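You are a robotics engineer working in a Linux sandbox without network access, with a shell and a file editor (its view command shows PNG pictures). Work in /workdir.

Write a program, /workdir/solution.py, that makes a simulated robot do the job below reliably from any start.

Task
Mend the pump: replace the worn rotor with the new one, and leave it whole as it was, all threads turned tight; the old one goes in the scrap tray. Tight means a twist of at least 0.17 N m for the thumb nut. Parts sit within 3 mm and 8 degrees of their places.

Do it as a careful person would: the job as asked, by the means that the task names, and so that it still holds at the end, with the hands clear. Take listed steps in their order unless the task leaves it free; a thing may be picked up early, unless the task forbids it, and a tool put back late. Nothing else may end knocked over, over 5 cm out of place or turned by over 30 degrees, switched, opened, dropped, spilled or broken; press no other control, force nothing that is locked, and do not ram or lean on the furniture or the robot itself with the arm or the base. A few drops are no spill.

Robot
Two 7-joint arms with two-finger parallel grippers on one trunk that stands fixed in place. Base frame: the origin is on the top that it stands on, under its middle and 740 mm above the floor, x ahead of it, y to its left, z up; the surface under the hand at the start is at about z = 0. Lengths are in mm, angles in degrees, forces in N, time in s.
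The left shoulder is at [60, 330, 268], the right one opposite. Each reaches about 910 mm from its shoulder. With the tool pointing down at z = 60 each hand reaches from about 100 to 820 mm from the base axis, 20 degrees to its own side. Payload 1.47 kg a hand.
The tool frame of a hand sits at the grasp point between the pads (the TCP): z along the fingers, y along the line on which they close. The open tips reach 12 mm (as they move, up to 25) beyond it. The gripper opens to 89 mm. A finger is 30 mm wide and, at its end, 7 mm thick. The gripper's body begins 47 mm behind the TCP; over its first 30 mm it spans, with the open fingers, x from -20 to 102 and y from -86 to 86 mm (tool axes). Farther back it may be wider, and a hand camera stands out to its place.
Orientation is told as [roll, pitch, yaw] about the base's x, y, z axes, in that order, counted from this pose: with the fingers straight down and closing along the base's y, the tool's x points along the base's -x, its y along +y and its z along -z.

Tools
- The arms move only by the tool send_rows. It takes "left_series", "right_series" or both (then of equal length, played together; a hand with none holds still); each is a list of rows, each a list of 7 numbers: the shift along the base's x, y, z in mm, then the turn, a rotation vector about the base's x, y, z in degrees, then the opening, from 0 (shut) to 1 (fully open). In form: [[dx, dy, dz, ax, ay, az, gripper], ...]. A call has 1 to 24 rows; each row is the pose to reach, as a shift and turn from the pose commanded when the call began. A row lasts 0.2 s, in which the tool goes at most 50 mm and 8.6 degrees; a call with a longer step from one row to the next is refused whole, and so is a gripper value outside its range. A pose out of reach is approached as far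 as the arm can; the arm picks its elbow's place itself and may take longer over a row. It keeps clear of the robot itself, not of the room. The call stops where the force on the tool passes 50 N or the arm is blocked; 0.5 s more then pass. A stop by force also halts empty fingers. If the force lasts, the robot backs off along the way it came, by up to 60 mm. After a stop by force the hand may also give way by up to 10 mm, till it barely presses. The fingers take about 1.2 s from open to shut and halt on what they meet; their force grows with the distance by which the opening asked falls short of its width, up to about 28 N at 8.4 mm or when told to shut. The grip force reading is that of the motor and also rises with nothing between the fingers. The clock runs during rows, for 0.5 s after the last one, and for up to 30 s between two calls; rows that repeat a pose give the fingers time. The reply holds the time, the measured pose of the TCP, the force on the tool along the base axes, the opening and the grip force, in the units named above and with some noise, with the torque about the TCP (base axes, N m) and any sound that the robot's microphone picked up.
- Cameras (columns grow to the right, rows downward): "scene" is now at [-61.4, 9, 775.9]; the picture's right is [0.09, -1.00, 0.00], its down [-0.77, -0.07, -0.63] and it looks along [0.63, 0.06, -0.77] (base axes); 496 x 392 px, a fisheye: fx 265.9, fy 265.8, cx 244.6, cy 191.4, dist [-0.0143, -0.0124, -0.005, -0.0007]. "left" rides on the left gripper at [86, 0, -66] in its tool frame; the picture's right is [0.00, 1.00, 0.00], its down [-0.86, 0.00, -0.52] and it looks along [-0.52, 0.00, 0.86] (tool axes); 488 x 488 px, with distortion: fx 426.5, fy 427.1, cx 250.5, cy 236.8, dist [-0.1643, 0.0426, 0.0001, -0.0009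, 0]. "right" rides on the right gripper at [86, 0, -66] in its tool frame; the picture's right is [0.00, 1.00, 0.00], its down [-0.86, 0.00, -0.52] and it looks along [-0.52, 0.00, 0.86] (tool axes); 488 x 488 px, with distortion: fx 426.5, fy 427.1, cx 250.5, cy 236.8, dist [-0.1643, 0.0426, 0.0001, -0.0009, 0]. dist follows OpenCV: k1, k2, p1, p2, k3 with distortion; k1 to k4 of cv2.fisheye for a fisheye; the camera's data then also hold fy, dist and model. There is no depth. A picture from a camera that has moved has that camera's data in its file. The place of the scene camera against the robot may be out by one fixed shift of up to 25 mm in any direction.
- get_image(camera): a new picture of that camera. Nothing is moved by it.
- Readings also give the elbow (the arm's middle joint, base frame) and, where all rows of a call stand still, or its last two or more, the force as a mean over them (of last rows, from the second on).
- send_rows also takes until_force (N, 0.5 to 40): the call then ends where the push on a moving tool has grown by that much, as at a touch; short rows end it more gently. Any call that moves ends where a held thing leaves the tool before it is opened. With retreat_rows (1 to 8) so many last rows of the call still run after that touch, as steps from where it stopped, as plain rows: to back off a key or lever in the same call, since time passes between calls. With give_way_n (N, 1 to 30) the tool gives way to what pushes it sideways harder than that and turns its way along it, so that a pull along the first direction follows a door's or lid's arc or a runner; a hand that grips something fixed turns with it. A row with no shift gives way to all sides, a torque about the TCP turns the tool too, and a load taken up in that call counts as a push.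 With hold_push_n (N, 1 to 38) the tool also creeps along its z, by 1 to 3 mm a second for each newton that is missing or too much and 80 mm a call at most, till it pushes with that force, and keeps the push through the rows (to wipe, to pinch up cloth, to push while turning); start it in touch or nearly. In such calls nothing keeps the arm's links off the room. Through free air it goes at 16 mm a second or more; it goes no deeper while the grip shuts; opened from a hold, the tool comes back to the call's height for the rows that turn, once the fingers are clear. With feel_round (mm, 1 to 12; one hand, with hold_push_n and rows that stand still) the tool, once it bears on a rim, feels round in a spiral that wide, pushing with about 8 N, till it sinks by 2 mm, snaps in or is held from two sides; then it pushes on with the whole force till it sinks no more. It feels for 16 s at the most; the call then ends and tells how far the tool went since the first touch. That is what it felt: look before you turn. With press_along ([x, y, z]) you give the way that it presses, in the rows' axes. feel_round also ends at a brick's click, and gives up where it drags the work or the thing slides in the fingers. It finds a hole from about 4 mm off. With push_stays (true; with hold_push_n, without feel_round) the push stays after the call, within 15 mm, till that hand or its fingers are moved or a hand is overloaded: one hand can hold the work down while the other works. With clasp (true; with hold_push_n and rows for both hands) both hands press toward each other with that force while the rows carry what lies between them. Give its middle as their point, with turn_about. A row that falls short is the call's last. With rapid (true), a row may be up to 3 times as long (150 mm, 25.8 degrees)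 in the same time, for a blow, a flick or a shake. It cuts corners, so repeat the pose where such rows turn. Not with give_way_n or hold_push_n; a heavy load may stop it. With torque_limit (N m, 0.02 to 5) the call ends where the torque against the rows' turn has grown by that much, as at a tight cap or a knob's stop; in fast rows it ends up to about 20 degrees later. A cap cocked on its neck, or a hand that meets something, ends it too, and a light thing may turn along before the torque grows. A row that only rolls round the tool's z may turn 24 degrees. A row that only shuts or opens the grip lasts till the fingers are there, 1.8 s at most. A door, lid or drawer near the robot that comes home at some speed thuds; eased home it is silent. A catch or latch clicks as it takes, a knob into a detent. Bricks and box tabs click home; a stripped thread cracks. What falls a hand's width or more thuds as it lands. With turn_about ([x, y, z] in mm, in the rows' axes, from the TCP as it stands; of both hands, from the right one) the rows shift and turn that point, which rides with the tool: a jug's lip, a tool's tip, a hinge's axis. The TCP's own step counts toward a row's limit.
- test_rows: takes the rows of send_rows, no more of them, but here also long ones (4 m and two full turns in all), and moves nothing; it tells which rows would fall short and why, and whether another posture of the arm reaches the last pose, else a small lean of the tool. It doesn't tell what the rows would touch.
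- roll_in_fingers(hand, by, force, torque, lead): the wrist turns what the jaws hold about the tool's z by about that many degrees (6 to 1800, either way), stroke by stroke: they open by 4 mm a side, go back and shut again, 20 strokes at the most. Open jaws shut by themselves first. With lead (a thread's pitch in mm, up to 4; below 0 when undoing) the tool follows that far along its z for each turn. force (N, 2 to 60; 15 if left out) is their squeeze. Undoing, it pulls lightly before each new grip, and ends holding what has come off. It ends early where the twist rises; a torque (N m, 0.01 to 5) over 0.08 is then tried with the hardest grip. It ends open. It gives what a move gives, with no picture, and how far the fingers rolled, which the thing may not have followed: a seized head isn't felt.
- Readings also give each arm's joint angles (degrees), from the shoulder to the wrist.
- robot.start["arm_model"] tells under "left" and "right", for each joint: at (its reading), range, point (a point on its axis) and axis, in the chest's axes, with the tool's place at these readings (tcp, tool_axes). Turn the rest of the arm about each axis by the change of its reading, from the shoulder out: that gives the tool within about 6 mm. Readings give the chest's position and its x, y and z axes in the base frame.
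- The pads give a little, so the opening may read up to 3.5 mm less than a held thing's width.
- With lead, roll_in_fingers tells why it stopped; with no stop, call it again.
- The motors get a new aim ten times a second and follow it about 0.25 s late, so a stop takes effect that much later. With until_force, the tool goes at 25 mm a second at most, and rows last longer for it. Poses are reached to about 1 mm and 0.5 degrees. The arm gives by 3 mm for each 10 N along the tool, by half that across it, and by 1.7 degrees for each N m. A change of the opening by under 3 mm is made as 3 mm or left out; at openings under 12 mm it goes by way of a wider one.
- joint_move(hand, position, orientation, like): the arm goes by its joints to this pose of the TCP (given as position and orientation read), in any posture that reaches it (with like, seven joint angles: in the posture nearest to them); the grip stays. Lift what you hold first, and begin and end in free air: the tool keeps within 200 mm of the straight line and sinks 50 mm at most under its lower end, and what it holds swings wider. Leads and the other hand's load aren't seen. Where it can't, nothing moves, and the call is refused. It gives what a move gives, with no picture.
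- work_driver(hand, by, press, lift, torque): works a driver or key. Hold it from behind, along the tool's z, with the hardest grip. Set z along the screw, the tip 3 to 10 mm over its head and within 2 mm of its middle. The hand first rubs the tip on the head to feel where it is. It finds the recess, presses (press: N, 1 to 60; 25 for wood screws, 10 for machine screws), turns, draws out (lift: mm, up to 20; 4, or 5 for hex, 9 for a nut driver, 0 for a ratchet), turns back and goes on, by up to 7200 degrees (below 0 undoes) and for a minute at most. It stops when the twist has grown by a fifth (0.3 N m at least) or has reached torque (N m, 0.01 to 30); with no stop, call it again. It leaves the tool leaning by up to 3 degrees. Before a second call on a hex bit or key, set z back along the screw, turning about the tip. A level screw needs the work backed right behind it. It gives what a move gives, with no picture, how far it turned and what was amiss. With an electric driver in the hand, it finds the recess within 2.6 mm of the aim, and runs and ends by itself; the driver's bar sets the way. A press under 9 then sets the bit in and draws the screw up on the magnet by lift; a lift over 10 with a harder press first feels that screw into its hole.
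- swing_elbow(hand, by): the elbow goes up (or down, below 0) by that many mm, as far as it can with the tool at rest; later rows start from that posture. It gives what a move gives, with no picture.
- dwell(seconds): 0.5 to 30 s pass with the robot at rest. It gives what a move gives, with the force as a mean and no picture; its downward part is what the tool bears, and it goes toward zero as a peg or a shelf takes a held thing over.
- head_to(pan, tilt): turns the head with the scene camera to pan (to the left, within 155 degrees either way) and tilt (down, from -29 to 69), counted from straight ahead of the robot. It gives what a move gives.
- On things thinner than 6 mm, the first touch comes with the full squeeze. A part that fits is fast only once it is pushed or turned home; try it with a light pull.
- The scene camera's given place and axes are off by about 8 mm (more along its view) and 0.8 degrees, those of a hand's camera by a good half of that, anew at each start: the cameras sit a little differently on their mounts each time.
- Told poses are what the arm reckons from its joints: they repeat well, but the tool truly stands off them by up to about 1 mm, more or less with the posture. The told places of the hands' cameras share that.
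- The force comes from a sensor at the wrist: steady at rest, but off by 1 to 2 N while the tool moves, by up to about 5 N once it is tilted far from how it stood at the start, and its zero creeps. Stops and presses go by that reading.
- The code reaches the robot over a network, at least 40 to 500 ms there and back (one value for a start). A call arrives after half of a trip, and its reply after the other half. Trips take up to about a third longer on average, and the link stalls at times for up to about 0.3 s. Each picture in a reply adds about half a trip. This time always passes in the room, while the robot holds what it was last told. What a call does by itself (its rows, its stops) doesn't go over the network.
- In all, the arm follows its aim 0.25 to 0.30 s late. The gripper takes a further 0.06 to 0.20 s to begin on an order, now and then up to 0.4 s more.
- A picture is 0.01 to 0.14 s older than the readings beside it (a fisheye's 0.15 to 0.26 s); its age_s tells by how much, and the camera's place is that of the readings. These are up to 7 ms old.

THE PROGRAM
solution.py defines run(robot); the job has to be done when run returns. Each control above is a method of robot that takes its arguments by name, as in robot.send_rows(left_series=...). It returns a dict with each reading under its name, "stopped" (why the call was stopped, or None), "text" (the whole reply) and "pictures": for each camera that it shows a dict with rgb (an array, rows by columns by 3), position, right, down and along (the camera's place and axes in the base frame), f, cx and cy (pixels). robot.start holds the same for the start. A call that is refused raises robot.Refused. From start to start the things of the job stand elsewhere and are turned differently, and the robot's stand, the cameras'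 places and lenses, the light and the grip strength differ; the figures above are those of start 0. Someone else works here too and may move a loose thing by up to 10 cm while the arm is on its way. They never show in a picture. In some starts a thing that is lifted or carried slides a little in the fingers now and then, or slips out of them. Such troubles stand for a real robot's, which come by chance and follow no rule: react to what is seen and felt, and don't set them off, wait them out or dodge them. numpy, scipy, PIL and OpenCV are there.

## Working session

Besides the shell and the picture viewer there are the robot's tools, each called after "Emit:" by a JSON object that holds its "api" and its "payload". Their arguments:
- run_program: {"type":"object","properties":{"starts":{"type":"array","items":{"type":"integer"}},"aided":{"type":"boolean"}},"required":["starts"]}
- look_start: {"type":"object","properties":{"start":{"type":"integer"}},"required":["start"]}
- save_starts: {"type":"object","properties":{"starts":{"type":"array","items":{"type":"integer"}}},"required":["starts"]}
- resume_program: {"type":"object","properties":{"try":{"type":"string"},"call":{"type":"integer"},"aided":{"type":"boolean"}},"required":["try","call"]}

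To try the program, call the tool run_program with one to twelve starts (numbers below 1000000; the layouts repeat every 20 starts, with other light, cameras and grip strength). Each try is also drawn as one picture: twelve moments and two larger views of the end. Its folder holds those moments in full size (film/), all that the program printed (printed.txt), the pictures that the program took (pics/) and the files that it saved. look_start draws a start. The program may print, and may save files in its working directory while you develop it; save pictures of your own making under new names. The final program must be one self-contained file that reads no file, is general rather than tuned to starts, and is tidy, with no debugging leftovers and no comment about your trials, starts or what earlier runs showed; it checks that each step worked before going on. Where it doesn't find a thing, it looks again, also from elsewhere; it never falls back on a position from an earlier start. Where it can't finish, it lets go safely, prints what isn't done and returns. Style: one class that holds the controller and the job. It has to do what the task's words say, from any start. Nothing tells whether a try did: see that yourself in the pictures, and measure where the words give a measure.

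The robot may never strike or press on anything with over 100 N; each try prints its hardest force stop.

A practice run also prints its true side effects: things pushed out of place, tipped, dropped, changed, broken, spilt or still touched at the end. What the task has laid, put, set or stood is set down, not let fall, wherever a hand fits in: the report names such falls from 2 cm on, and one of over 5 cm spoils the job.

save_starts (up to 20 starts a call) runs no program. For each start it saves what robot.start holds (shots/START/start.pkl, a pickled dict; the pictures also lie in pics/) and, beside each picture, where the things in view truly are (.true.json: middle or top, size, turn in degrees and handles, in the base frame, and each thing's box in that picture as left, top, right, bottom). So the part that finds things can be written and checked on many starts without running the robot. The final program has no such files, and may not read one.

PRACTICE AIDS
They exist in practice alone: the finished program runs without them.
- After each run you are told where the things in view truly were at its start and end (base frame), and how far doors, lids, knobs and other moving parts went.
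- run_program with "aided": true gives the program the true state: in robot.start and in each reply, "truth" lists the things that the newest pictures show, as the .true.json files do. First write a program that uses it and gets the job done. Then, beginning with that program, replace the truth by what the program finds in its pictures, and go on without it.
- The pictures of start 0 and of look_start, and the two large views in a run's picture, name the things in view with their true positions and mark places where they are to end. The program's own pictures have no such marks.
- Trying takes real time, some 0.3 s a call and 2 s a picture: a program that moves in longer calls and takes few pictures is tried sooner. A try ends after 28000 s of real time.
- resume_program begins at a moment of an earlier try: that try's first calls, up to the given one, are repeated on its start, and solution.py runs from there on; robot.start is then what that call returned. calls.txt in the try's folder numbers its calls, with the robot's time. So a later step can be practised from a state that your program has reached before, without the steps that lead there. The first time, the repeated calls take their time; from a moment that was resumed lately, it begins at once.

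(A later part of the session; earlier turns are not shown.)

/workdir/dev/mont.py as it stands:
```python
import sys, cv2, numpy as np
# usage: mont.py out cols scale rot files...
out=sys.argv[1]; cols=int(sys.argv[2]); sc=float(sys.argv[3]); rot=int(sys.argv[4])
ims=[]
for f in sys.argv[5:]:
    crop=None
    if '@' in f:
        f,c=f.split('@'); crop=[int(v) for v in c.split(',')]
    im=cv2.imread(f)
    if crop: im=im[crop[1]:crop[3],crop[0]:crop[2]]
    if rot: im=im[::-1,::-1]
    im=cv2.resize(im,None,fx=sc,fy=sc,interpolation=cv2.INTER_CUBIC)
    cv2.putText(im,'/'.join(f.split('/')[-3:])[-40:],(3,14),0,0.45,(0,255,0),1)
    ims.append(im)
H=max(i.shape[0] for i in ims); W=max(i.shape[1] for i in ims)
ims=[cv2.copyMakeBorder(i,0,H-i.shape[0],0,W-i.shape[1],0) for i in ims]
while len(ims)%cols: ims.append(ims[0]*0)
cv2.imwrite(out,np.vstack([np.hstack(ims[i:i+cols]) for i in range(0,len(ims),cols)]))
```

```bash
cd /workdir; f(){ sed 's/ stop stopped in row \([0-9]*\) (right hand): \(.\{22\}\).*/ STOP\1 \2/; s/ stop None//; s/ j1,7/ j/' $1 | cut -c1-200; }; f runs/007_start0/printed.txt | head -84; echo; f runs/007_start8/printed.txt | grep -E 'probe|cover|off'; echo;  f runs/007_start3/printed.txt | grep -E 'probe|new|off'
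```

```text
nut
 t 2.0 p [279.3, 470.5, 299.8] e [0. 0. 0.] o [0.1, -0.3, 0.0] F [-0.2, 0.2, 0.0] M [-0.03, -0.03, 0.0] w 88.9 g 0.2 j 45.1 -161.9
   >> []
undo 0 t 13.8 p [309.7, -52.0, 109.4] e [-0.3  0.  -0.2] o [0.0, -0.2, 4.0] F [1.2, 2.2, 0.2] M [-0.1, -0.02, 0.02] w 24.6 g 28.3 j 54.2 -134.8
back 0 t 17.5 p [310.0, -51.9, 109.3] e [ 0.   0.1 -0.3] o [0.1, 0.0, 100.0] F [0.1, 0.1, -0.1] M [-0.01, 0.0, 0.0] w 35.5 g 0.0 j 31.8 125.6
undo 1 t 21.2 p [310.1, -52.0, 110.5] e [0.1 0.  0.3] o [0.1, 0.0, 4.1] F [-0.4, -1.5, 1.6] M [0.0, -0.06, -0.02] w 24.6 g 27.8 j 54.3 -135.2
back 1 t 25.1 p [310.3, -52.1, 109.8] e [ 0.3 -0.1 -0.4] o [-0.1, -0.1, 99.9] F [-0.2, 0.2, 0.5] M [-0.01, -0.03, 0.0] w 35.5 g 0.1 j 31.5 125.5
undo 2 t 28.7 p [310.6, -52.1, 110.3] e [ 0.6 -0.1 -0.5] o [-0.1, -0.3, 4.1] F [2.3, -0.2, -0.1] M [-0.09, -0.02, -0.01] w 25.0 g 28.2 j 53.3 -134.9
 pull t 30.0 p [310.5, -52.0, 110.3] e [0.5 0.  0. ] o [-0.3, -0.4, 4.1] F [-0.2, -0.1, 0.1] M [-0.05, -0.05, 0.02] w 25.0 g 28.0 j 53.2 -134.5 STOP2 the force on the tool 
undo 3 t 38.5 p [310.2, -52.2, 111.4] e [ 0.2 -0.2  0. ] o [0.1, -0.1, 4.1] F [-0.1, 0.0, 0.3] M [0.0, -0.1, -0.02] w 25.0 g 27.9 j 53.9 -135.1
undo 4 t 46.0 p [309.9, -51.9, 112.0] e [-0.1  0.1  0. ] o [-0.1, -0.2, 4.2] F [0.1, 0.0, 0.3] M [-0.05, -0.03, -0.01] w 25.0 g 27.9 j 54.1 -134.9
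undo 5 t 53.5 p [310.4, -52.0, 112.4] e [ 0.4  0.  -0.1] o [0.0, 0.0, 4.1] F [0.4, 0.9, 0.3] M [-0.07, 0.05, 0.01] w 24.6 g 28.1 j 47.8 -136.2
undo 6 t 60.9 p [310.1, -52.0, 112.9] e [ 0.1  0.  -0.2] o [0.0, -0.2, 4.2] F [-0.3, 0.7, 0.0] M [-0.06, -0.06, -0.02] w 24.6 g 28.6 j 48.0 -136.0
undo 7 t 68.2 p [310.1, -52.0, 113.9] e [0.1 0.  0.2] o [-0.1, -0.2, 3.9] F [0.0, 0.3, -0.1] M [-0.01, 0.01, 0.0] w 25.0 g 28.1 j 53.1 -134.7
 pull t 69.5 p [310.1, -52.0, 113.9] e [0.1 0.  0. ] o [-0.2, -0.2, 3.8] F [0.0, 0.1, -0.2] M [-0.04, 0.0, 0.02] w 25.0 g 28.2 j 53.0 -134.6 STOP2 the force on the tool 
undo 8 t 78.0 p [310.1, -52.0, 113.9] e [ 0.1  0.  -0.4] o [0.0, 0.1, 4.4] F [-0.1, 0.3, -0.1] M [-0.04, -0.03, 0.01] w 25.0 g 27.8 j 53.2 -135.7
 pull t 79.2 p [310.2, -52.0, 117.4] e [0.2 0.  0.1] o [0.1, 0.0, 4.2] F [-0.1, 0.4, -0.6] M [-0.07, -0.02, 0.0] w 25.0 g 27.5 j 53.1 -135.5
off after 9 t 80.8 p [309.8, -51.9, 142.8] e [-0.2  0.1  0.5] o [0.0, 0.0, 4.2] F [0.0, 0.5, -0.1] M [-0.08, 0.0, -0.01] w 25.0 g 27.3 j 52.9 -135.2
   T thumb nut [310.0, 52.0, 89.0] yaw -90.0 tilt 0 [79.0, 98.0]
   T thumb nut [309.0, -52.0, 122.0] yaw 125.0 tilt 0 [113.0, 132.0]
put t 87.9 p [179.7, -59.7, 30.2] e [-0.3  0.3  0. ] o [0.1, 0.0, -0.1] F [-0.1, 0.2, 0.0] M [-0.05, -0.03, 0.0] w 25.0 g 27.8 j 59.2 -115.5 STOP6 the force on the tool 
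   T thumb nut [310.0, 52.0, 89.0] yaw -90.0 tilt 0 [79.0, 98.0]
   T thumb nut [179.0, -59.0, 10.0] yaw 121.0 tilt 0 [0.0, 19.0]
regrip t 98.0 p [179.3, -59.8, 29.9] e [-0.7  0.2 -0.1] o [-0.1, 0.1, 0.0] F [0.1, 0.4, 0.2] M [-0.07, 0.0, 0.01] w 25.0 g 28.3 j 59.1 -115.6
   T thumb nut [310.0, 52.0, 89.0] yaw -90.0 tilt 0 [79.0, 98.0]
   T thumb nut [310.0, -51.0, 108.0] yaw 121.0 tilt 0 [98.0, 117.0]
probe (0, 0, 0) t 106.2 p [309.9, -51.7, 113.7] e [-0.1  0.3  0. ] o [-0.1, 0.1, -0.1] F [0.3, 0.1, 0.7] M [-0.05, 0.01, -0.02] w 25.0 g 28.1 j 51.6 -131.3 STOP8 the force on the tool 
probe (0, 1, 0) t 111.2 p [310.4, -50.6, 118.6] e [0.4 0.4 0. ] o [-0.2, 0.1, 0.0] F [-0.2, -0.1, 1.4] M [-0.08, 0.03, 0.0] w 25.0 g 27.6 j 51.5 -131.3 STOP6 the force on the tool 
probe (0, 2, 0) t 115.2 p [310.6, -49.7, 119.6] e [0.6 0.3 0. ] o [-0.2, 0.1, 0.0] F [-0.1, 0.2, 0.8] M [-0.1, 0.02, 0.0] w 25.0 g 28.3 j 51.5 -131.2 STOP6 the force on the tool 
probe (0, 3, 0) t 119.1 p [310.8, -48.2, 120.0] e [0.8 0.8 0. ] o [-0.1, 0.1, 0.0] F [-0.2, 0.1, 0.5] M [-0.04, 0.0, 0.0] w 25.0 g 28.2 j 51.4 -131.2 STOP6 the force on the tool 
probe (0, -2, 0) t 123.3 p [310.4, -52.3, 118.1] e [0.4 1.7 0. ] o [-0.1, 0.2, 0.0] F [-1.3, 0.6, -0.6] M [0.01, -0.03, 0.0] w 25.0 g 27.4 j 51.1 -131.6 STOP6 the force on the tool 
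probe (1, 0, 0) t 127.2 p [311.6, -51.4, 118.9] e [0.6 0.6 0. ] o [-0.1, 0.1, 0.0] F [-0.3, 0.0, 0.7] M [-0.04, 0.04, 0.0] w 25.0 g 27.8 j 51.0 -131.6 STOP6 the force on the tool 
probe (2, 0, 0) t 131.1 p [312.7, -51.1, 119.8] e [0.7 0.9 0. ] o [-0.1, 0.1, 0.0] F [-0.3, -0.2, 0.6] M [-0.01, -0.02, 0.0] w 25.0 g 27.4 j 50.8 -131.7 STOP5 the force on the tool 
probe (-2, 0, 0) t 135.3 p [309.0, -51.2, 118.5] e [1.  0.8 0. ] o [-0.2, 0.0, 0.0] F [1.2, 0.0, 0.9] M [-0.06, -0.03, 0.01] w 25.0 g 27.6 j 50.9 -131.2 STOP7 the force on the tool 
probe (3, 0, 0) t 139.3 p [313.3, -51.5, 119.9] e [0.3 0.5 0. ] o [-0.1, 0.1, 0.0] F [-0.2, 0.4, 0.7] M [-0.04, -0.04, 0.0] w 25.0 g 28.2 j 50.5 -131.8 STOP5 the force on the tool 
probe (0, 5, 0) t 143.2 p [310.5, -45.8, 119.8] e [0.5 1.2 0. ] o [-0.1, 0.1, 0.0] F [-0.3, 0.2, 1.0] M [-0.03, -0.05, 0.0] w 25.0 g 28.0 j 50.8 -131.1 STOP5 the force on the tool 
   T thumb nut [310.0, 52.0, 89.0] yaw -90.0 tilt 0 [79.0, 98.0]
   T thumb nut [310.0, -47.0, 106.0] yaw 121.0 tilt 0 [97.0, 116.0]
on t 147.8 p [310.4, -51.5, 118.2] e [0.4 0.5 0. ] o [-0.2, 0.1, 0.0] F [0.0, -0.9, 0.4] M [-0.02, 0.03, 0.01] w 25.0 g 28.5 j 50.5 -131.5 STOP6 the force on the tool 
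   T thumb nut [310.0, 52.0, 89.0] yaw -90.0 tilt 0 [79.0, 98.0]
   T thumb nut [310.0, -52.0, 93.0] yaw 121.0 tilt 0 [84.0, 103.0]
in 0 t 156.5 p [310.0, -51.7, 117.4] e [0.  0.3 0.8] o [-0.1, -0.2, 99.9] F [0.0, -1.4, 3.5] M [-0.03, 0.04, 0.02] w 25.0 g 27.8 j 27.0 124.5
   T thumb nut [310.0, 52.0, 89.0] yaw -90.0 tilt 0 [79.0, 98.0]
   T thumb nut [310.0, -52.0, 93.0] yaw -143.0 tilt 0 [83.0, 102.0]
in 1 t 164.2 p [310.0, -51.7, 116.2] e [0.  0.3 0.2] o [0.1, -0.2, 99.9] F [0.2, 0.1, 0.4] M [0.01, 0.01, 0.01] w 25.0 g 27.9 j 27.8 124.4
   T thumb nut [310.0, 52.0, 89.0] yaw -90.0 tilt 0 [79.0, 98.0]
   T thumb nut [310.0, -52.0, 92.0] yaw -47.0 tilt 0 [83.0, 102.0]
in 2 t 172.1 p [309.8, -51.7, 115.2] e [-0.2  0.3 -0.2] o [-0.2, -0.1, 99.9] F [-1.0, -0.2, 0.1] M [0.01, -0.09, 0.01] w 25.0 g 27.6 j 28.4 125.0
in 3 t 179.5 p [309.8, -51.8, 114.5] e [-0.2  0.2 -0.3] o [0.0, -0.2, 99.9] F [0.2, 0.4, 0.2] M [-0.08, 0.0, 0.02] w 24.2 g 28.1 j 29.2 124.8
   T thumb nut [310.0, 52.0, 89.0] yaw -90.0 tilt 0 [79.0, 98.0]
   T thumb nut [310.0, -52.0, 91.0] yaw 145.0 tilt 0 [81.0, 100.0]
in 4 t 187.4 p [309.8, -51.7, 114.1] e [-0.2  0.3 -0.1] o [0.2, 0.1, 99.9] F [0.6, 0.3, 0.1] M [-0.09, 0.19, 0.01] w 24.6 g 28.1 j 30.3 125.3
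in 5 t 194.7 p [310.0, -51.9, 113.5] e [ 0.   0.1 -0.2] o [-0.1, -0.1, 99.9] F [-0.3, 0.6, 0.1] M [-0.06, -0.01, -0.02] w 25.0 g 27.9 j 30.2 125.2
in 6 t 202.2 p [310.0, -51.6, 113.1] e [0.  0.4 0. ] o [0.0, 0.1, 100.2] F [0.2, 0.7, 0.6] M [-0.1, 0.03, -0.02] w 25.0 g 27.9 j 30.2 125.2
   T thumb nut [310.0, 52.0, 89.0] yaw -90.0 tilt 0 [79.0, 98.0]
   T thumb nut [310.0, -52.0, 89.0] yaw 72.0 tilt 0 [80.0, 99.0]
slow 0 t 212.3 p [309.7, -52.2, 112.8] e [-0.3 -0.2  0. ] o [0.2, -0.3, -128.0] F [1.0, -2.7, 1.0] M [-0.09, 0.04, 0.0] w 25.0 g 28.6 j 36.4 -5.3
   >> []
slow 1 t 220.9 p [310.0, -52.2, 112.4] e [ 0.  -0.2 -0.1] o [-0.1, 0.1, -128.1] F [0.0, 0.1, 0.3] M [-0.02, -0.01, 0.0] w 25.0 g 27.6 j 39.9 -5.3
   >> []
slow 2 t 226.7 p [310.4, -52.3, 111.9] e [ 0.4 -0.3 -0.5] o [0.1, 0.1, -40.8] F [-0.2, -0.7, 0.1] M [-0.01, -0.02, -0.05] w 24.2 g 27.8 j 44.2 -92.0 STOP10 the torque grew by the
   >> ['stopped in row 10 (right hand): the torque grew by the amount asked; the commanded pose is now the measured one']
tight 0 t 228.2 p [310.3, -52.3, 111.9] e [ 0.3 -0.3 -0.5] o [0.1, 0.1, -44.4] F [-0.1, -0.2, 0.1] M [-0.03, -0.01, 0.07] w 24.2 g 27.8 j 43.9 -88.5
   T thumb nut [310.0, 52.0, 89.0] yaw -90.0 tilt 0 [79.0, 98.0]
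   T thumb nut [310.0, -52.0, 89.0] yaw 120.0 tilt 0 [79.0, 98.0]
   >> []
tight 1 t 230.0 p [310.3, -52.4, 111.9] e [ 0.3 -0.4 -0.5] o [0.1, 0.1, -48.2] F [0.2, -0.1, 0.2] M [-0.04, 0.03, 0.07] w 24.2 g 28.2 j 43.6 -84.7
tight 2 t 231.4 p [310.3, -52.4, 111.9] e [ 0.3 -0.4 -0.5] o [0.2, 0.1, -52.2] F [0.1, -0.1, 0.4] M [-0.07, 0.0, 0.07] w 24.2 g 28.4 j 43.3 -80.6
tight 3 t 232.9 p [310.2, -52.4, 111.9] e [ 0.2 -0.4 -0.5] o [0.1, 0.1, -56.3] F [-0.1, -0.1, 0.6] M [-0.05, 0.01, 0.09] w 24.2 g 28.0 j 42.9 -76.6
tight 4 t 234.3 p [310.2, -52.4, 111.8] e [ 0.2 -0.4 -0.6] o [0.1, 0.1, -60.2] F [-0.2, 0.0, 0.2] M [-0.02, 0.02, 0.09] w 24.2 g 28.7 j 42.6 -72.7
tight 5 t 235.7 p [310.2, -52.4, 111.8] e [ 0.2 -0.4 -0.6] o [0.1, 0.1, -64.4] F [0.7, 1.2, 0.0] M [-0.03, -0.03, 0.14] w 24.2 g 27.4 j 42.3 -68.6
   T thumb nut [310.0, 52.0, 88.0] yaw -90.0 tilt 0 [79.0, 98.0]
   T thumb nut [310.0, -52.0, 88.0] yaw 100.0 tilt 0 [79.0, 98.0]
   >> []
tight 6 t 237.6 p [310.2, -52.4, 111.8] e [ 0.2 -0.4 -0.6] o [0.1, 0.1, -68.3] F [-0.3, 0.0, -0.4] M [0.03, -0.16, 0.22] w 24.2 g 28.0 j 41.9 -64.8
tight 7 t 239.0 p [310.1, -52.3, 111.8] e [ 0.1 -0.3 -0.6] o [0.0, 0.1, -72.3] F [1.4, 1.6, 0.1] M [-0.12, 0.07, 0.14] w 24.2 g 28.6 j 41.6 -60.8
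tight 8 t 240.4 p [310.1, -52.2, 111.8] e [ 0.1 -0.2 -0.6] o [0.0, 0.1, -76.0] F [0.2, 0.7, 0.1] M [0.01, 0.08, 0.13] w 24.6 g 28.3 j 41.3 -57.2
tight 9 t 241.8 p [310.1, -52.2, 111.8] e [ 0.1 -0.2 -0.6] o [-0.1, 0.1, -79.9] F [0.3, 1.0, 0.2] M [-0.18, 0.13, 0.14] w 24.6 g 28.4 j 41.0 -53.4
tight 10 t 243.3 p [310.1, -52.1, 111.8] e [ 0.1 -0.1 -0.6] o [-0.1, 0.2, -83.9] F [0.7, 0.4, 0.0] M [-0.03, 0.04, 0.11] w 24.6 g 27.7 j 40.6 -49.5
   T thumb nut [310.0, 52.0, 88.0] yaw -90.0 tilt 0 [79.0, 98.0]
   T thumb nut [310.0, -52.0, 88.0] yaw 84.0 tilt 0 [79.0, 98.0]
   >> []
tight 11 t 245.1 p [310.0, -52.0, 111.8] e [ 0.   0.  -0.6] o [0.0, 0.2, -87.8] F [0.1, 0.0, 0.5] M [-0.02, 0.01, 0.25] w 24.6 g 27.5 j 40.3 -45.6
tight 12 t 246.6 p [310.0, -51.8, 111.8] e [ 0.   0.2 -0.6] o [0.0, 0.3, -92.1] F [-0.1, 3.0, 0.2] M [0.11, 0.01, 0.36] w 25.0 g 27.6 j 40.0 -41.5

cover
off after 9 t 76.5 p [309.7, -51.9, 142.4] e [-0.3  0.1  0.1] o [0.1, 0.2, 4.1] F [-0.2, 0.0, -0.1] M [-0.01, -0.04, 0.0] w 25.0 g 28.0 j 37.2 -138.5
off after 9 t 157.2 p [309.8, 51.7, 142.6] e [-0.2 -0.3  0.3] o [0.2, 0.0, 4.1] F [-0.2, -0.1, -0.3] M [0.02, -0.03, 0.0] w 25.0 g 27.5 j 22.6 -124.9
cover t 174.3 p [310.2, -0.5, 108.4] e [ 0.2 -0.5  0.4] o [0.1, -0.1, 0.0] F [-0.2, 0.0, 0.1] M [-0.01, -0.03, 0.0] w 28.2 g 28.0 j 22.5 -127.2
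   T pump cover [310.0, 0.0, 115.0] yaw -90.0 tilt 0 [103.0, 128.0]
probe (0, 0, 0) t 181.1 p [310.5, 0.3, 107.8] e [0.5 0.3 0. ] o [0.1, -0.1, 0.0] F [-0.2, -0.3, 0.2] M [0.03, -0.05, -0.01] w 28.2 g 27.8 j 22.6 -127.0 STOP12 the force on the tool 
probe (0, 1, 0) t 185.7 p [310.1, 0.3, 121.5] e [ 0.1 -0.7  0. ] o [0.1, -0.1, -0.1] F [-0.1, -0.9, 0.2] M [-0.02, -0.02, 0.0] w 28.2 g 28.2 j 22.7 -128.0 STOP7 the force on the tool 
probe (0, 2, 0) t 189.6 p [310.1, 1.8, 122.8] e [ 0.1 -0.2  0. ] o [0.1, -0.1, -0.1] F [0.1, -0.4, -0.1] M [-0.06, 0.0, 0.0] w 28.2 g 28.0 j 22.8 -127.8 STOP6 the force on the tool 
probe (0, 3, 0) t 193.4 p [310.1, 2.5, 123.6] e [ 0.1 -0.5  0. ] o [0.1, -0.1, -0.1] F [-0.3, -1.1, 0.6] M [-0.01, 0.01, -0.01] w 28.2 g 28.1 j 22.8 -127.7 STOP6 the force on the tool 
probe (1, 0, 0) t 198.5 p [310.8, -0.2, 107.5] e [-0.2 -0.2  0. ] o [0.1, -0.1, 0.0] F [-0.9, -0.5, 1.1] M [-0.06, -0.08, -0.03] w 28.2 g 27.7 j 22.8 -127.0 STOP12 the force on the tool 
probe (2, 0, 0) t 202.9 p [311.2, -0.2, 121.6] e [-0.8 -0.2  0. ] o [0.1, 0.0, 0.0] F [-1.0, -0.4, 0.0] M [-0.02, 0.0, 0.0] w 28.2 g 27.9 j 22.8 -128.2 STOP6 the force on the tool 
probe (-2, 0, 0) t 208.2 p [309.3, -0.4, 107.8] e [ 1.3 -0.4  0. ] o [0.1, -0.3, -0.1] F [2.4, -0.4, 0.4] M [0.0, -0.07, -0.03] w 28.2 g 28.3 j 23.0 -126.8 STOP12 the force on the tool 
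probe (0, 0, 1) t 213.6 p [310.1, -0.3, 107.7] e [ 0.1 -0.3  0. ] o [0.1, -0.1, 0.9] F [-0.3, 0.0, 0.4] M [-0.04, -0.02, 0.0] w 28.2 g 28.2 j 23.0 -128.0 STOP12 the force on the tool 
probe (0, 0, 2) t 218.1 p [310.3, -0.3, 122.0] e [ 0.3 -0.3  0. ] o [-0.1, -0.1, 1.6] F [0.0, 0.1, 0.2] M [-0.01, -0.03, -0.05] w 28.2 g 28.0 j 23.1 -129.6 STOP6 the force on the tool 
probe (0, 0, -2) t 222.0 p [310.0, -0.5, 122.3] e [ 0.  -0.5  0. ] o [-0.1, 0.0, -2.0] F [-0.5, -1.1, 1.2] M [-0.01, -0.01, 0.07] w 28.2 g 27.9 j 23.1 -126.0 STOP6 the force on the tool 
probe (0, 0, 3) t 225.9 p [310.4, 0.0, 122.6] e [0.4 0.  0. ] o [-0.1, -0.1, 2.7] F [0.1, -0.1, 0.6] M [-0.01, -0.02, -0.06] w 28.2 g 28.2 j 23.3 -130.6 STOP6 the force on the tool 
probe (0, 0, 5) t 229.8 p [310.1, 0.4, 123.7] e [0.1 0.4 0. ] o [0.1, -0.2, 5.1] F [0.0, 0.0, 0.2] M [0.0, -0.02, 0.0] w 28.2 g 27.8 j 23.4 -133.1 STOP6 the force on the tool 
probe (0, 5, 0) t 233.6 p [310.1, 5.0, 125.6] e [0.1 0.  0. ] o [0.1, -0.2, 0.1] F [-0.4, -0.3, 0.6] M [0.02, -0.01, 0.0] w 28.2 g 27.9 j 23.5 -127.5 STOP5 the force on the tool 
   T pump cover [310.0, 1.0, 115.0] yaw -90.0 tilt 0 [102.0, 128.0]
   T pump cover [200.0, -200.0, 13.0] yaw -90.0 tilt 0 [0.0, 25.0]

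off after 9 t 74.2 p [359.5, -52.1, 142.5] e [-0.5 -0.1  0.2] o [0.1, 0.0, 3.9] F [-0.1, -0.2, -0.1] M [0.03, -0.03, 0.0] w 24.8 g 27.8 j 25.1 -142.7
off after 9 t 154.8 p [359.8, 51.8, 142.9] e [-0.2 -0.2  0.6] o [0.1, 0.1, 3.8] F [-0.2, 0.0, 0.1] M [0.01, -0.04, 0.0] w 24.8 g 27.9 j 13.7 -125.3
   T new rotor [431.0, -259.0, 18.0] yaw -118.0 tilt 0 [0.0, 36.0]
new t 209.2 p [430.6, -259.4, 46.5] e [-0.4 -0.4  0.5] o [0.0, 0.1, -28.1] F [0.1, -0.1, 0.2] M [0.02, 0.0, 0.01] w 17.9 g 27.6 j -6.4 -139.6
   T new rotor [359.0, 0.0, 100.0] yaw -90.0 tilt 0 [82.0, 118.0]
probe (0, 0, 0) t 217.4 p [360.6, -0.1, 102.4] e [ 0.6 -0.1  0. ] o [0.0, 0.1, 0.3] F [-0.4, -0.3, 0.8] M [0.02, -0.05, 0.01] w 17.9 g 28.2 j 11.1 -127.5 STOP12 the force on the tool 
probe (0, 1, 0) t 222.4 p [360.7, 0.4, 102.4] e [ 0.7 -0.6  0. ] o [0.0, 0.1, 0.3] F [-0.2, -0.7, 0.3] M [0.05, -0.01, 0.02] w 17.9 g 27.6 j 11.2 -127.3 STOP12 the force on the tool 
probe (0, 2, 0) t 226.8 p [360.8, 0.8, 110.0] e [ 0.8 -1.2  0. ] o [0.0, 0.1, 0.2] F [-0.7, -1.1, 0.5] M [-0.01, -0.05, 0.02] w 17.9 g 27.8 j 11.0 -128.0 STOP9 the force on the tool 
probe (0, 3, 0) t 230.8 p [359.8, 1.6, 111.5] e [-0.2 -1.4  0. ] o [-0.1, 0.1, 0.2] F [-0.6, -1.4, 0.9] M [-0.09, -0.03, 0.0] w 17.9 g 27.5 j 11.1 -127.9 STOP8 the force on the tool 
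probe (1, 0, 0) t 235.5 p [360.4, -0.2, 102.2] e [-0.6 -0.2  0. ] o [0.0, 0.1, 0.2] F [-1.0, -0.2, 0.2] M [0.0, 0.03, 0.0] w 17.9 g 28.1 j 11.2 -127.5 STOP11 the force on the tool 
probe (2, 0, 0) t 239.8 p [361.1, 0.1, 110.5] e [-0.9  0.1  0. ] o [0.0, 0.3, 0.3] F [-2.2, -0.1, 0.5] M [0.01, 0.06, 0.02] w 17.9 g 27.9 j 11.0 -128.4 STOP8 the force on the tool 
probe (-2, 0, 0) t 244.5 p [359.3, -0.3, 102.3] e [ 1.3 -0.3  0. ] o [0.1, -0.3, 0.2] F [2.5, 0.0, 0.6] M [0.01, -0.1, 0.01] w 17.9 g 27.9 j 11.3 -127.1 STOP11 the force on the tool 
probe (0, 0, 3) t 249.5 p [360.4, 0.0, 102.3] e [0.4 0.  0. ] o [0.1, -0.1, 3.0] F [-0.3, -0.2, 0.6] M [0.04, 0.01, 0.01] w 17.9 g 27.9 j 11.1 -130.0 STOP12 the force on the tool 
probe (0, 0, 6) t 254.6 p [360.2, -0.2, 102.1] e [ 0.2 -0.2  0. ] o [0.1, -0.2, 6.0] F [-0.1, -0.3, 0.6] M [0.06, -0.01, 0.01] w 17.9 g 27.6 j 11.0 -133.0 STOP12 the force on the tool 
probe (0, 0, 10) t 258.8 p [360.0, 0.2, 110.1] e [0.  0.2 0. ] o [0.0, -0.1, 9.8] F [-0.1, -0.5, 0.4] M [0.04, -0.02, 0.02] w 17.9 g 27.9 j 10.7 -137.5 STOP8 the force on the tool 
probe (0, 0, 20) t 263.1 p [360.1, 0.2, 110.4] e [0.1 0.2 0. ] o [0.1, -0.1, 20.2] F [-0.1, -0.4, 0.6] M [0.02, 0.03, 0.03] w 17.9 g 27.7 j 10.1 -148.0 STOP8 the force on the tool 
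probe (0, 0, 45) t 267.8 p [360.2, 0.6, 111.1] e [0.2 0.6 0. ] o [0.2, 0.0, 44.7] F [-0.4, -0.1, -0.4] M [0.02, 0.04, 0.02] w 17.9 g 28.2 j 8.9 -172.5 STOP8 the force on the tool 
probe (0, 5, 0) t 272.7 p [359.9, 4.8, 113.3] e [-0.1 -0.2  0. ] o [0.0, 0.0, 0.2] F [-0.2, -0.3, 0.9] M [0.01, 0.03, 0.01] w 17.9 g 28.6 j 12.0 -127.5 STOP7 the force on the tool 
   T new rotor [360.0, 0.0, 95.0] yaw -90.0 tilt 0 [77.0, 114.0]
   T new rotor [360.0, 0.0, 74.0] yaw -90.0 tilt 0 [56.0, 92.0]
   T new rotor [360.0, 0.0, 74.0] yaw -90.0 tilt 0 [56.0, 92.0]
   T new rotor [360.0, 0.0, 74.0] yaw -90.0 tilt 0 [56.0, 92.0]
```

```bash
cd /workdir; python3 dev/mont.py dev/a.png 4 1 0 runs/007_start0/{nut_t1,nut_t2,nut_hover2,nut_hover3}.png runs/007_start3/{c2,c4,c5,s1,r0,r1,r2,r6}.png
```

```text
(no output)
```

View /workdir/dev/a.png

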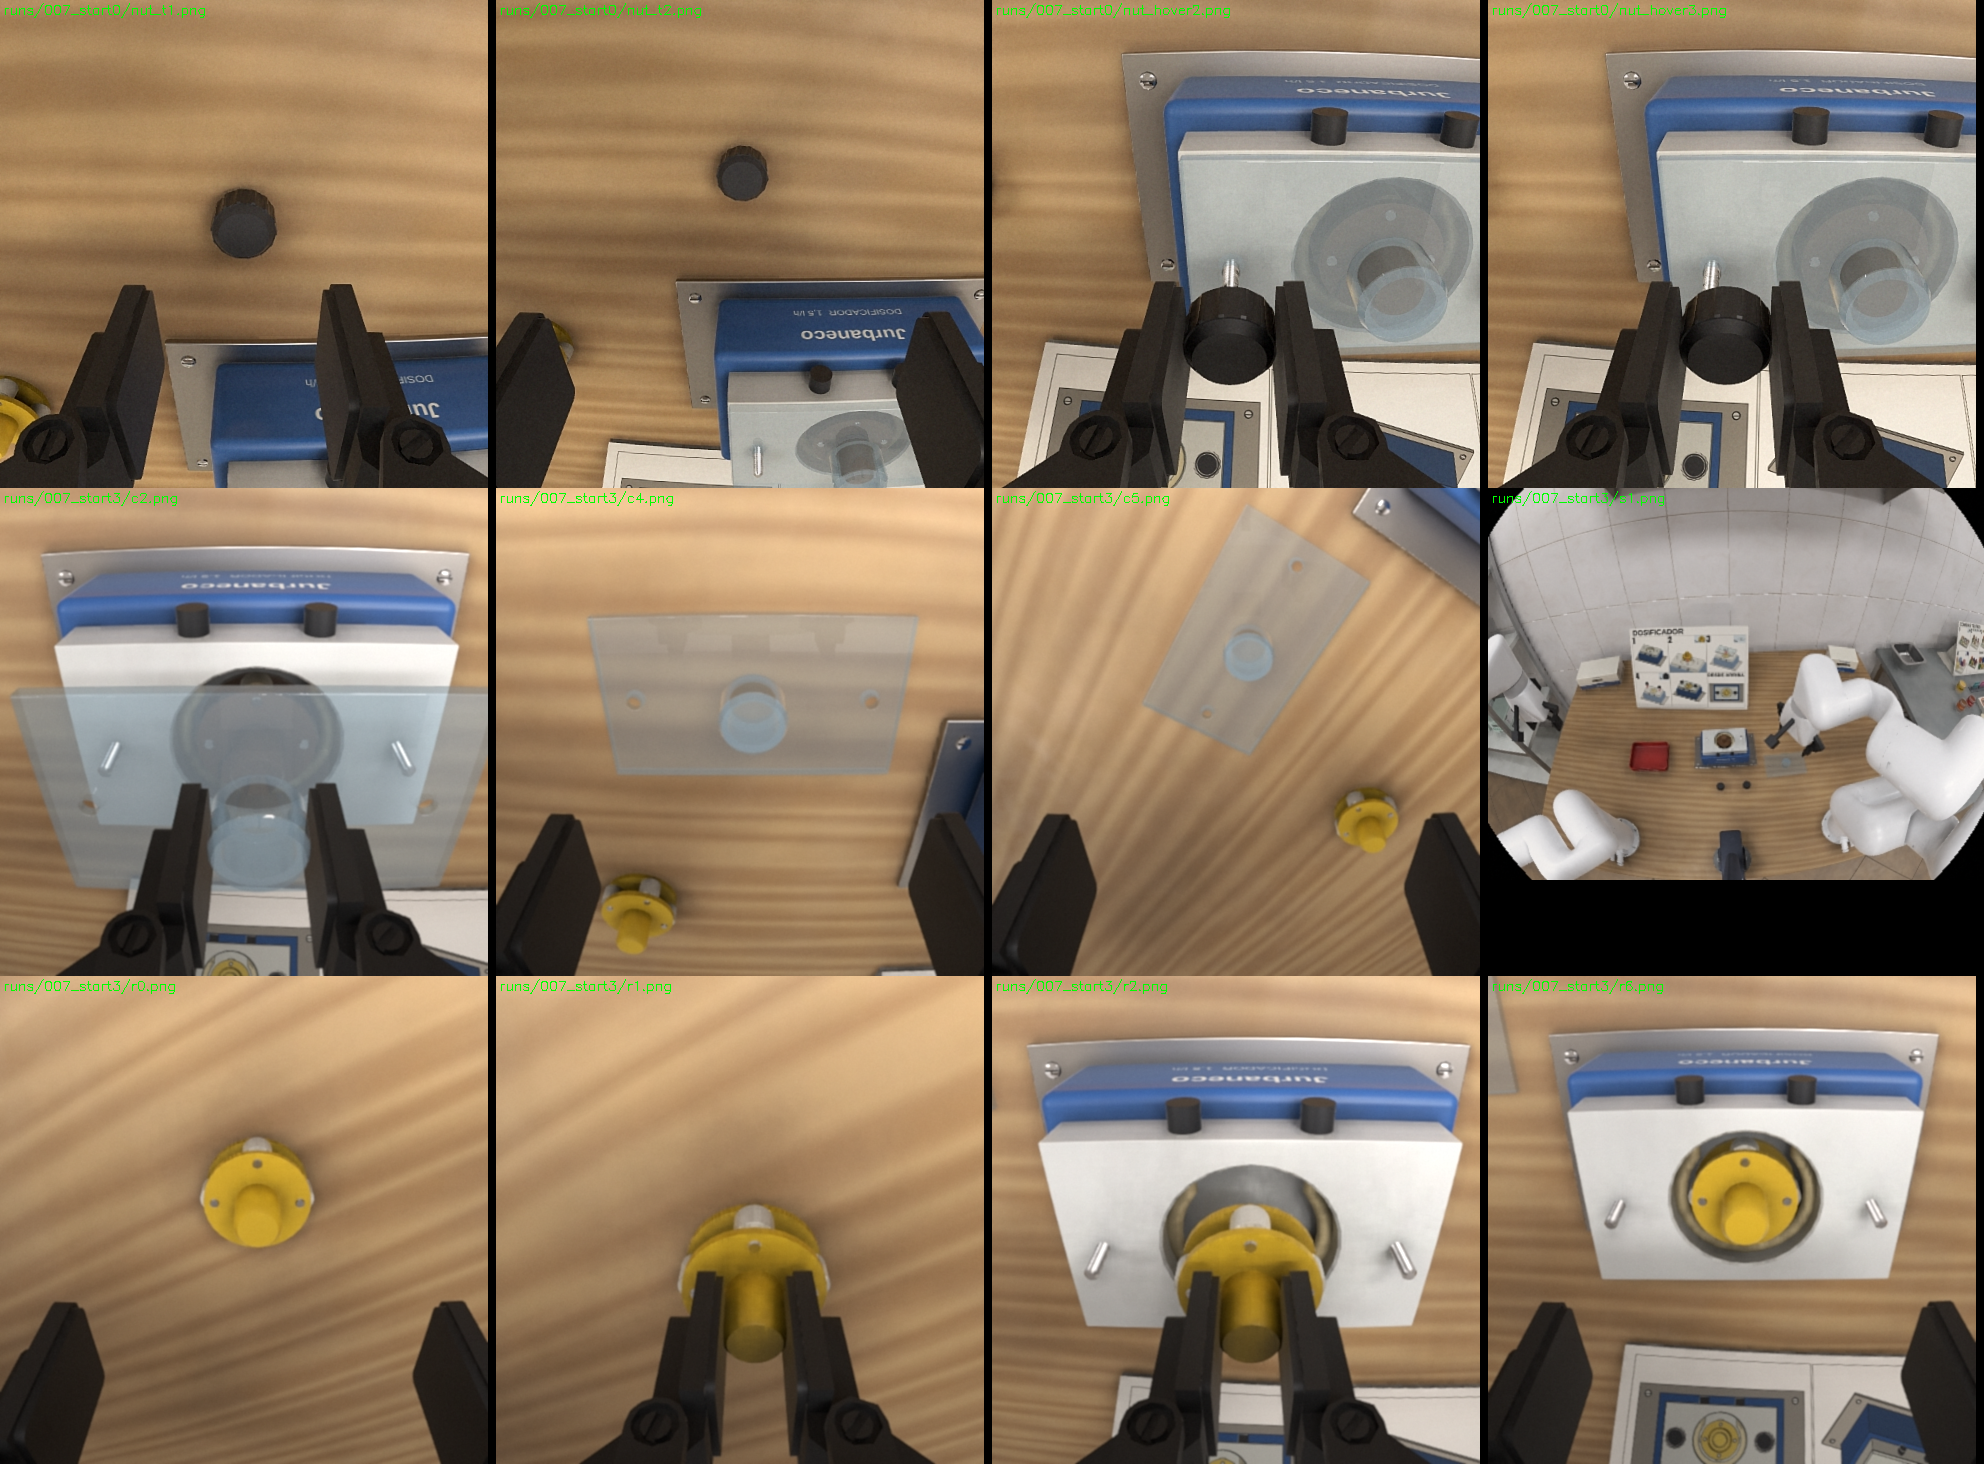

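```bash
cd /workdir; python3 dev/mont.py dev/a.png 3 1.3 0 runs/006_start5/{r_0,r_90,r_180}.png runs/006_start18/{r_hi,r_90,scene}.png; python3 dev/mont.py dev/b.png 3 4 0 runs/007_start0/nut_hover2.png@160,245,320,405 runs/003_start0/pump3.png@45,130,205,290 runs/007_start0/nut_t1.png@165,140,325,300
```

```text
(no output)
```

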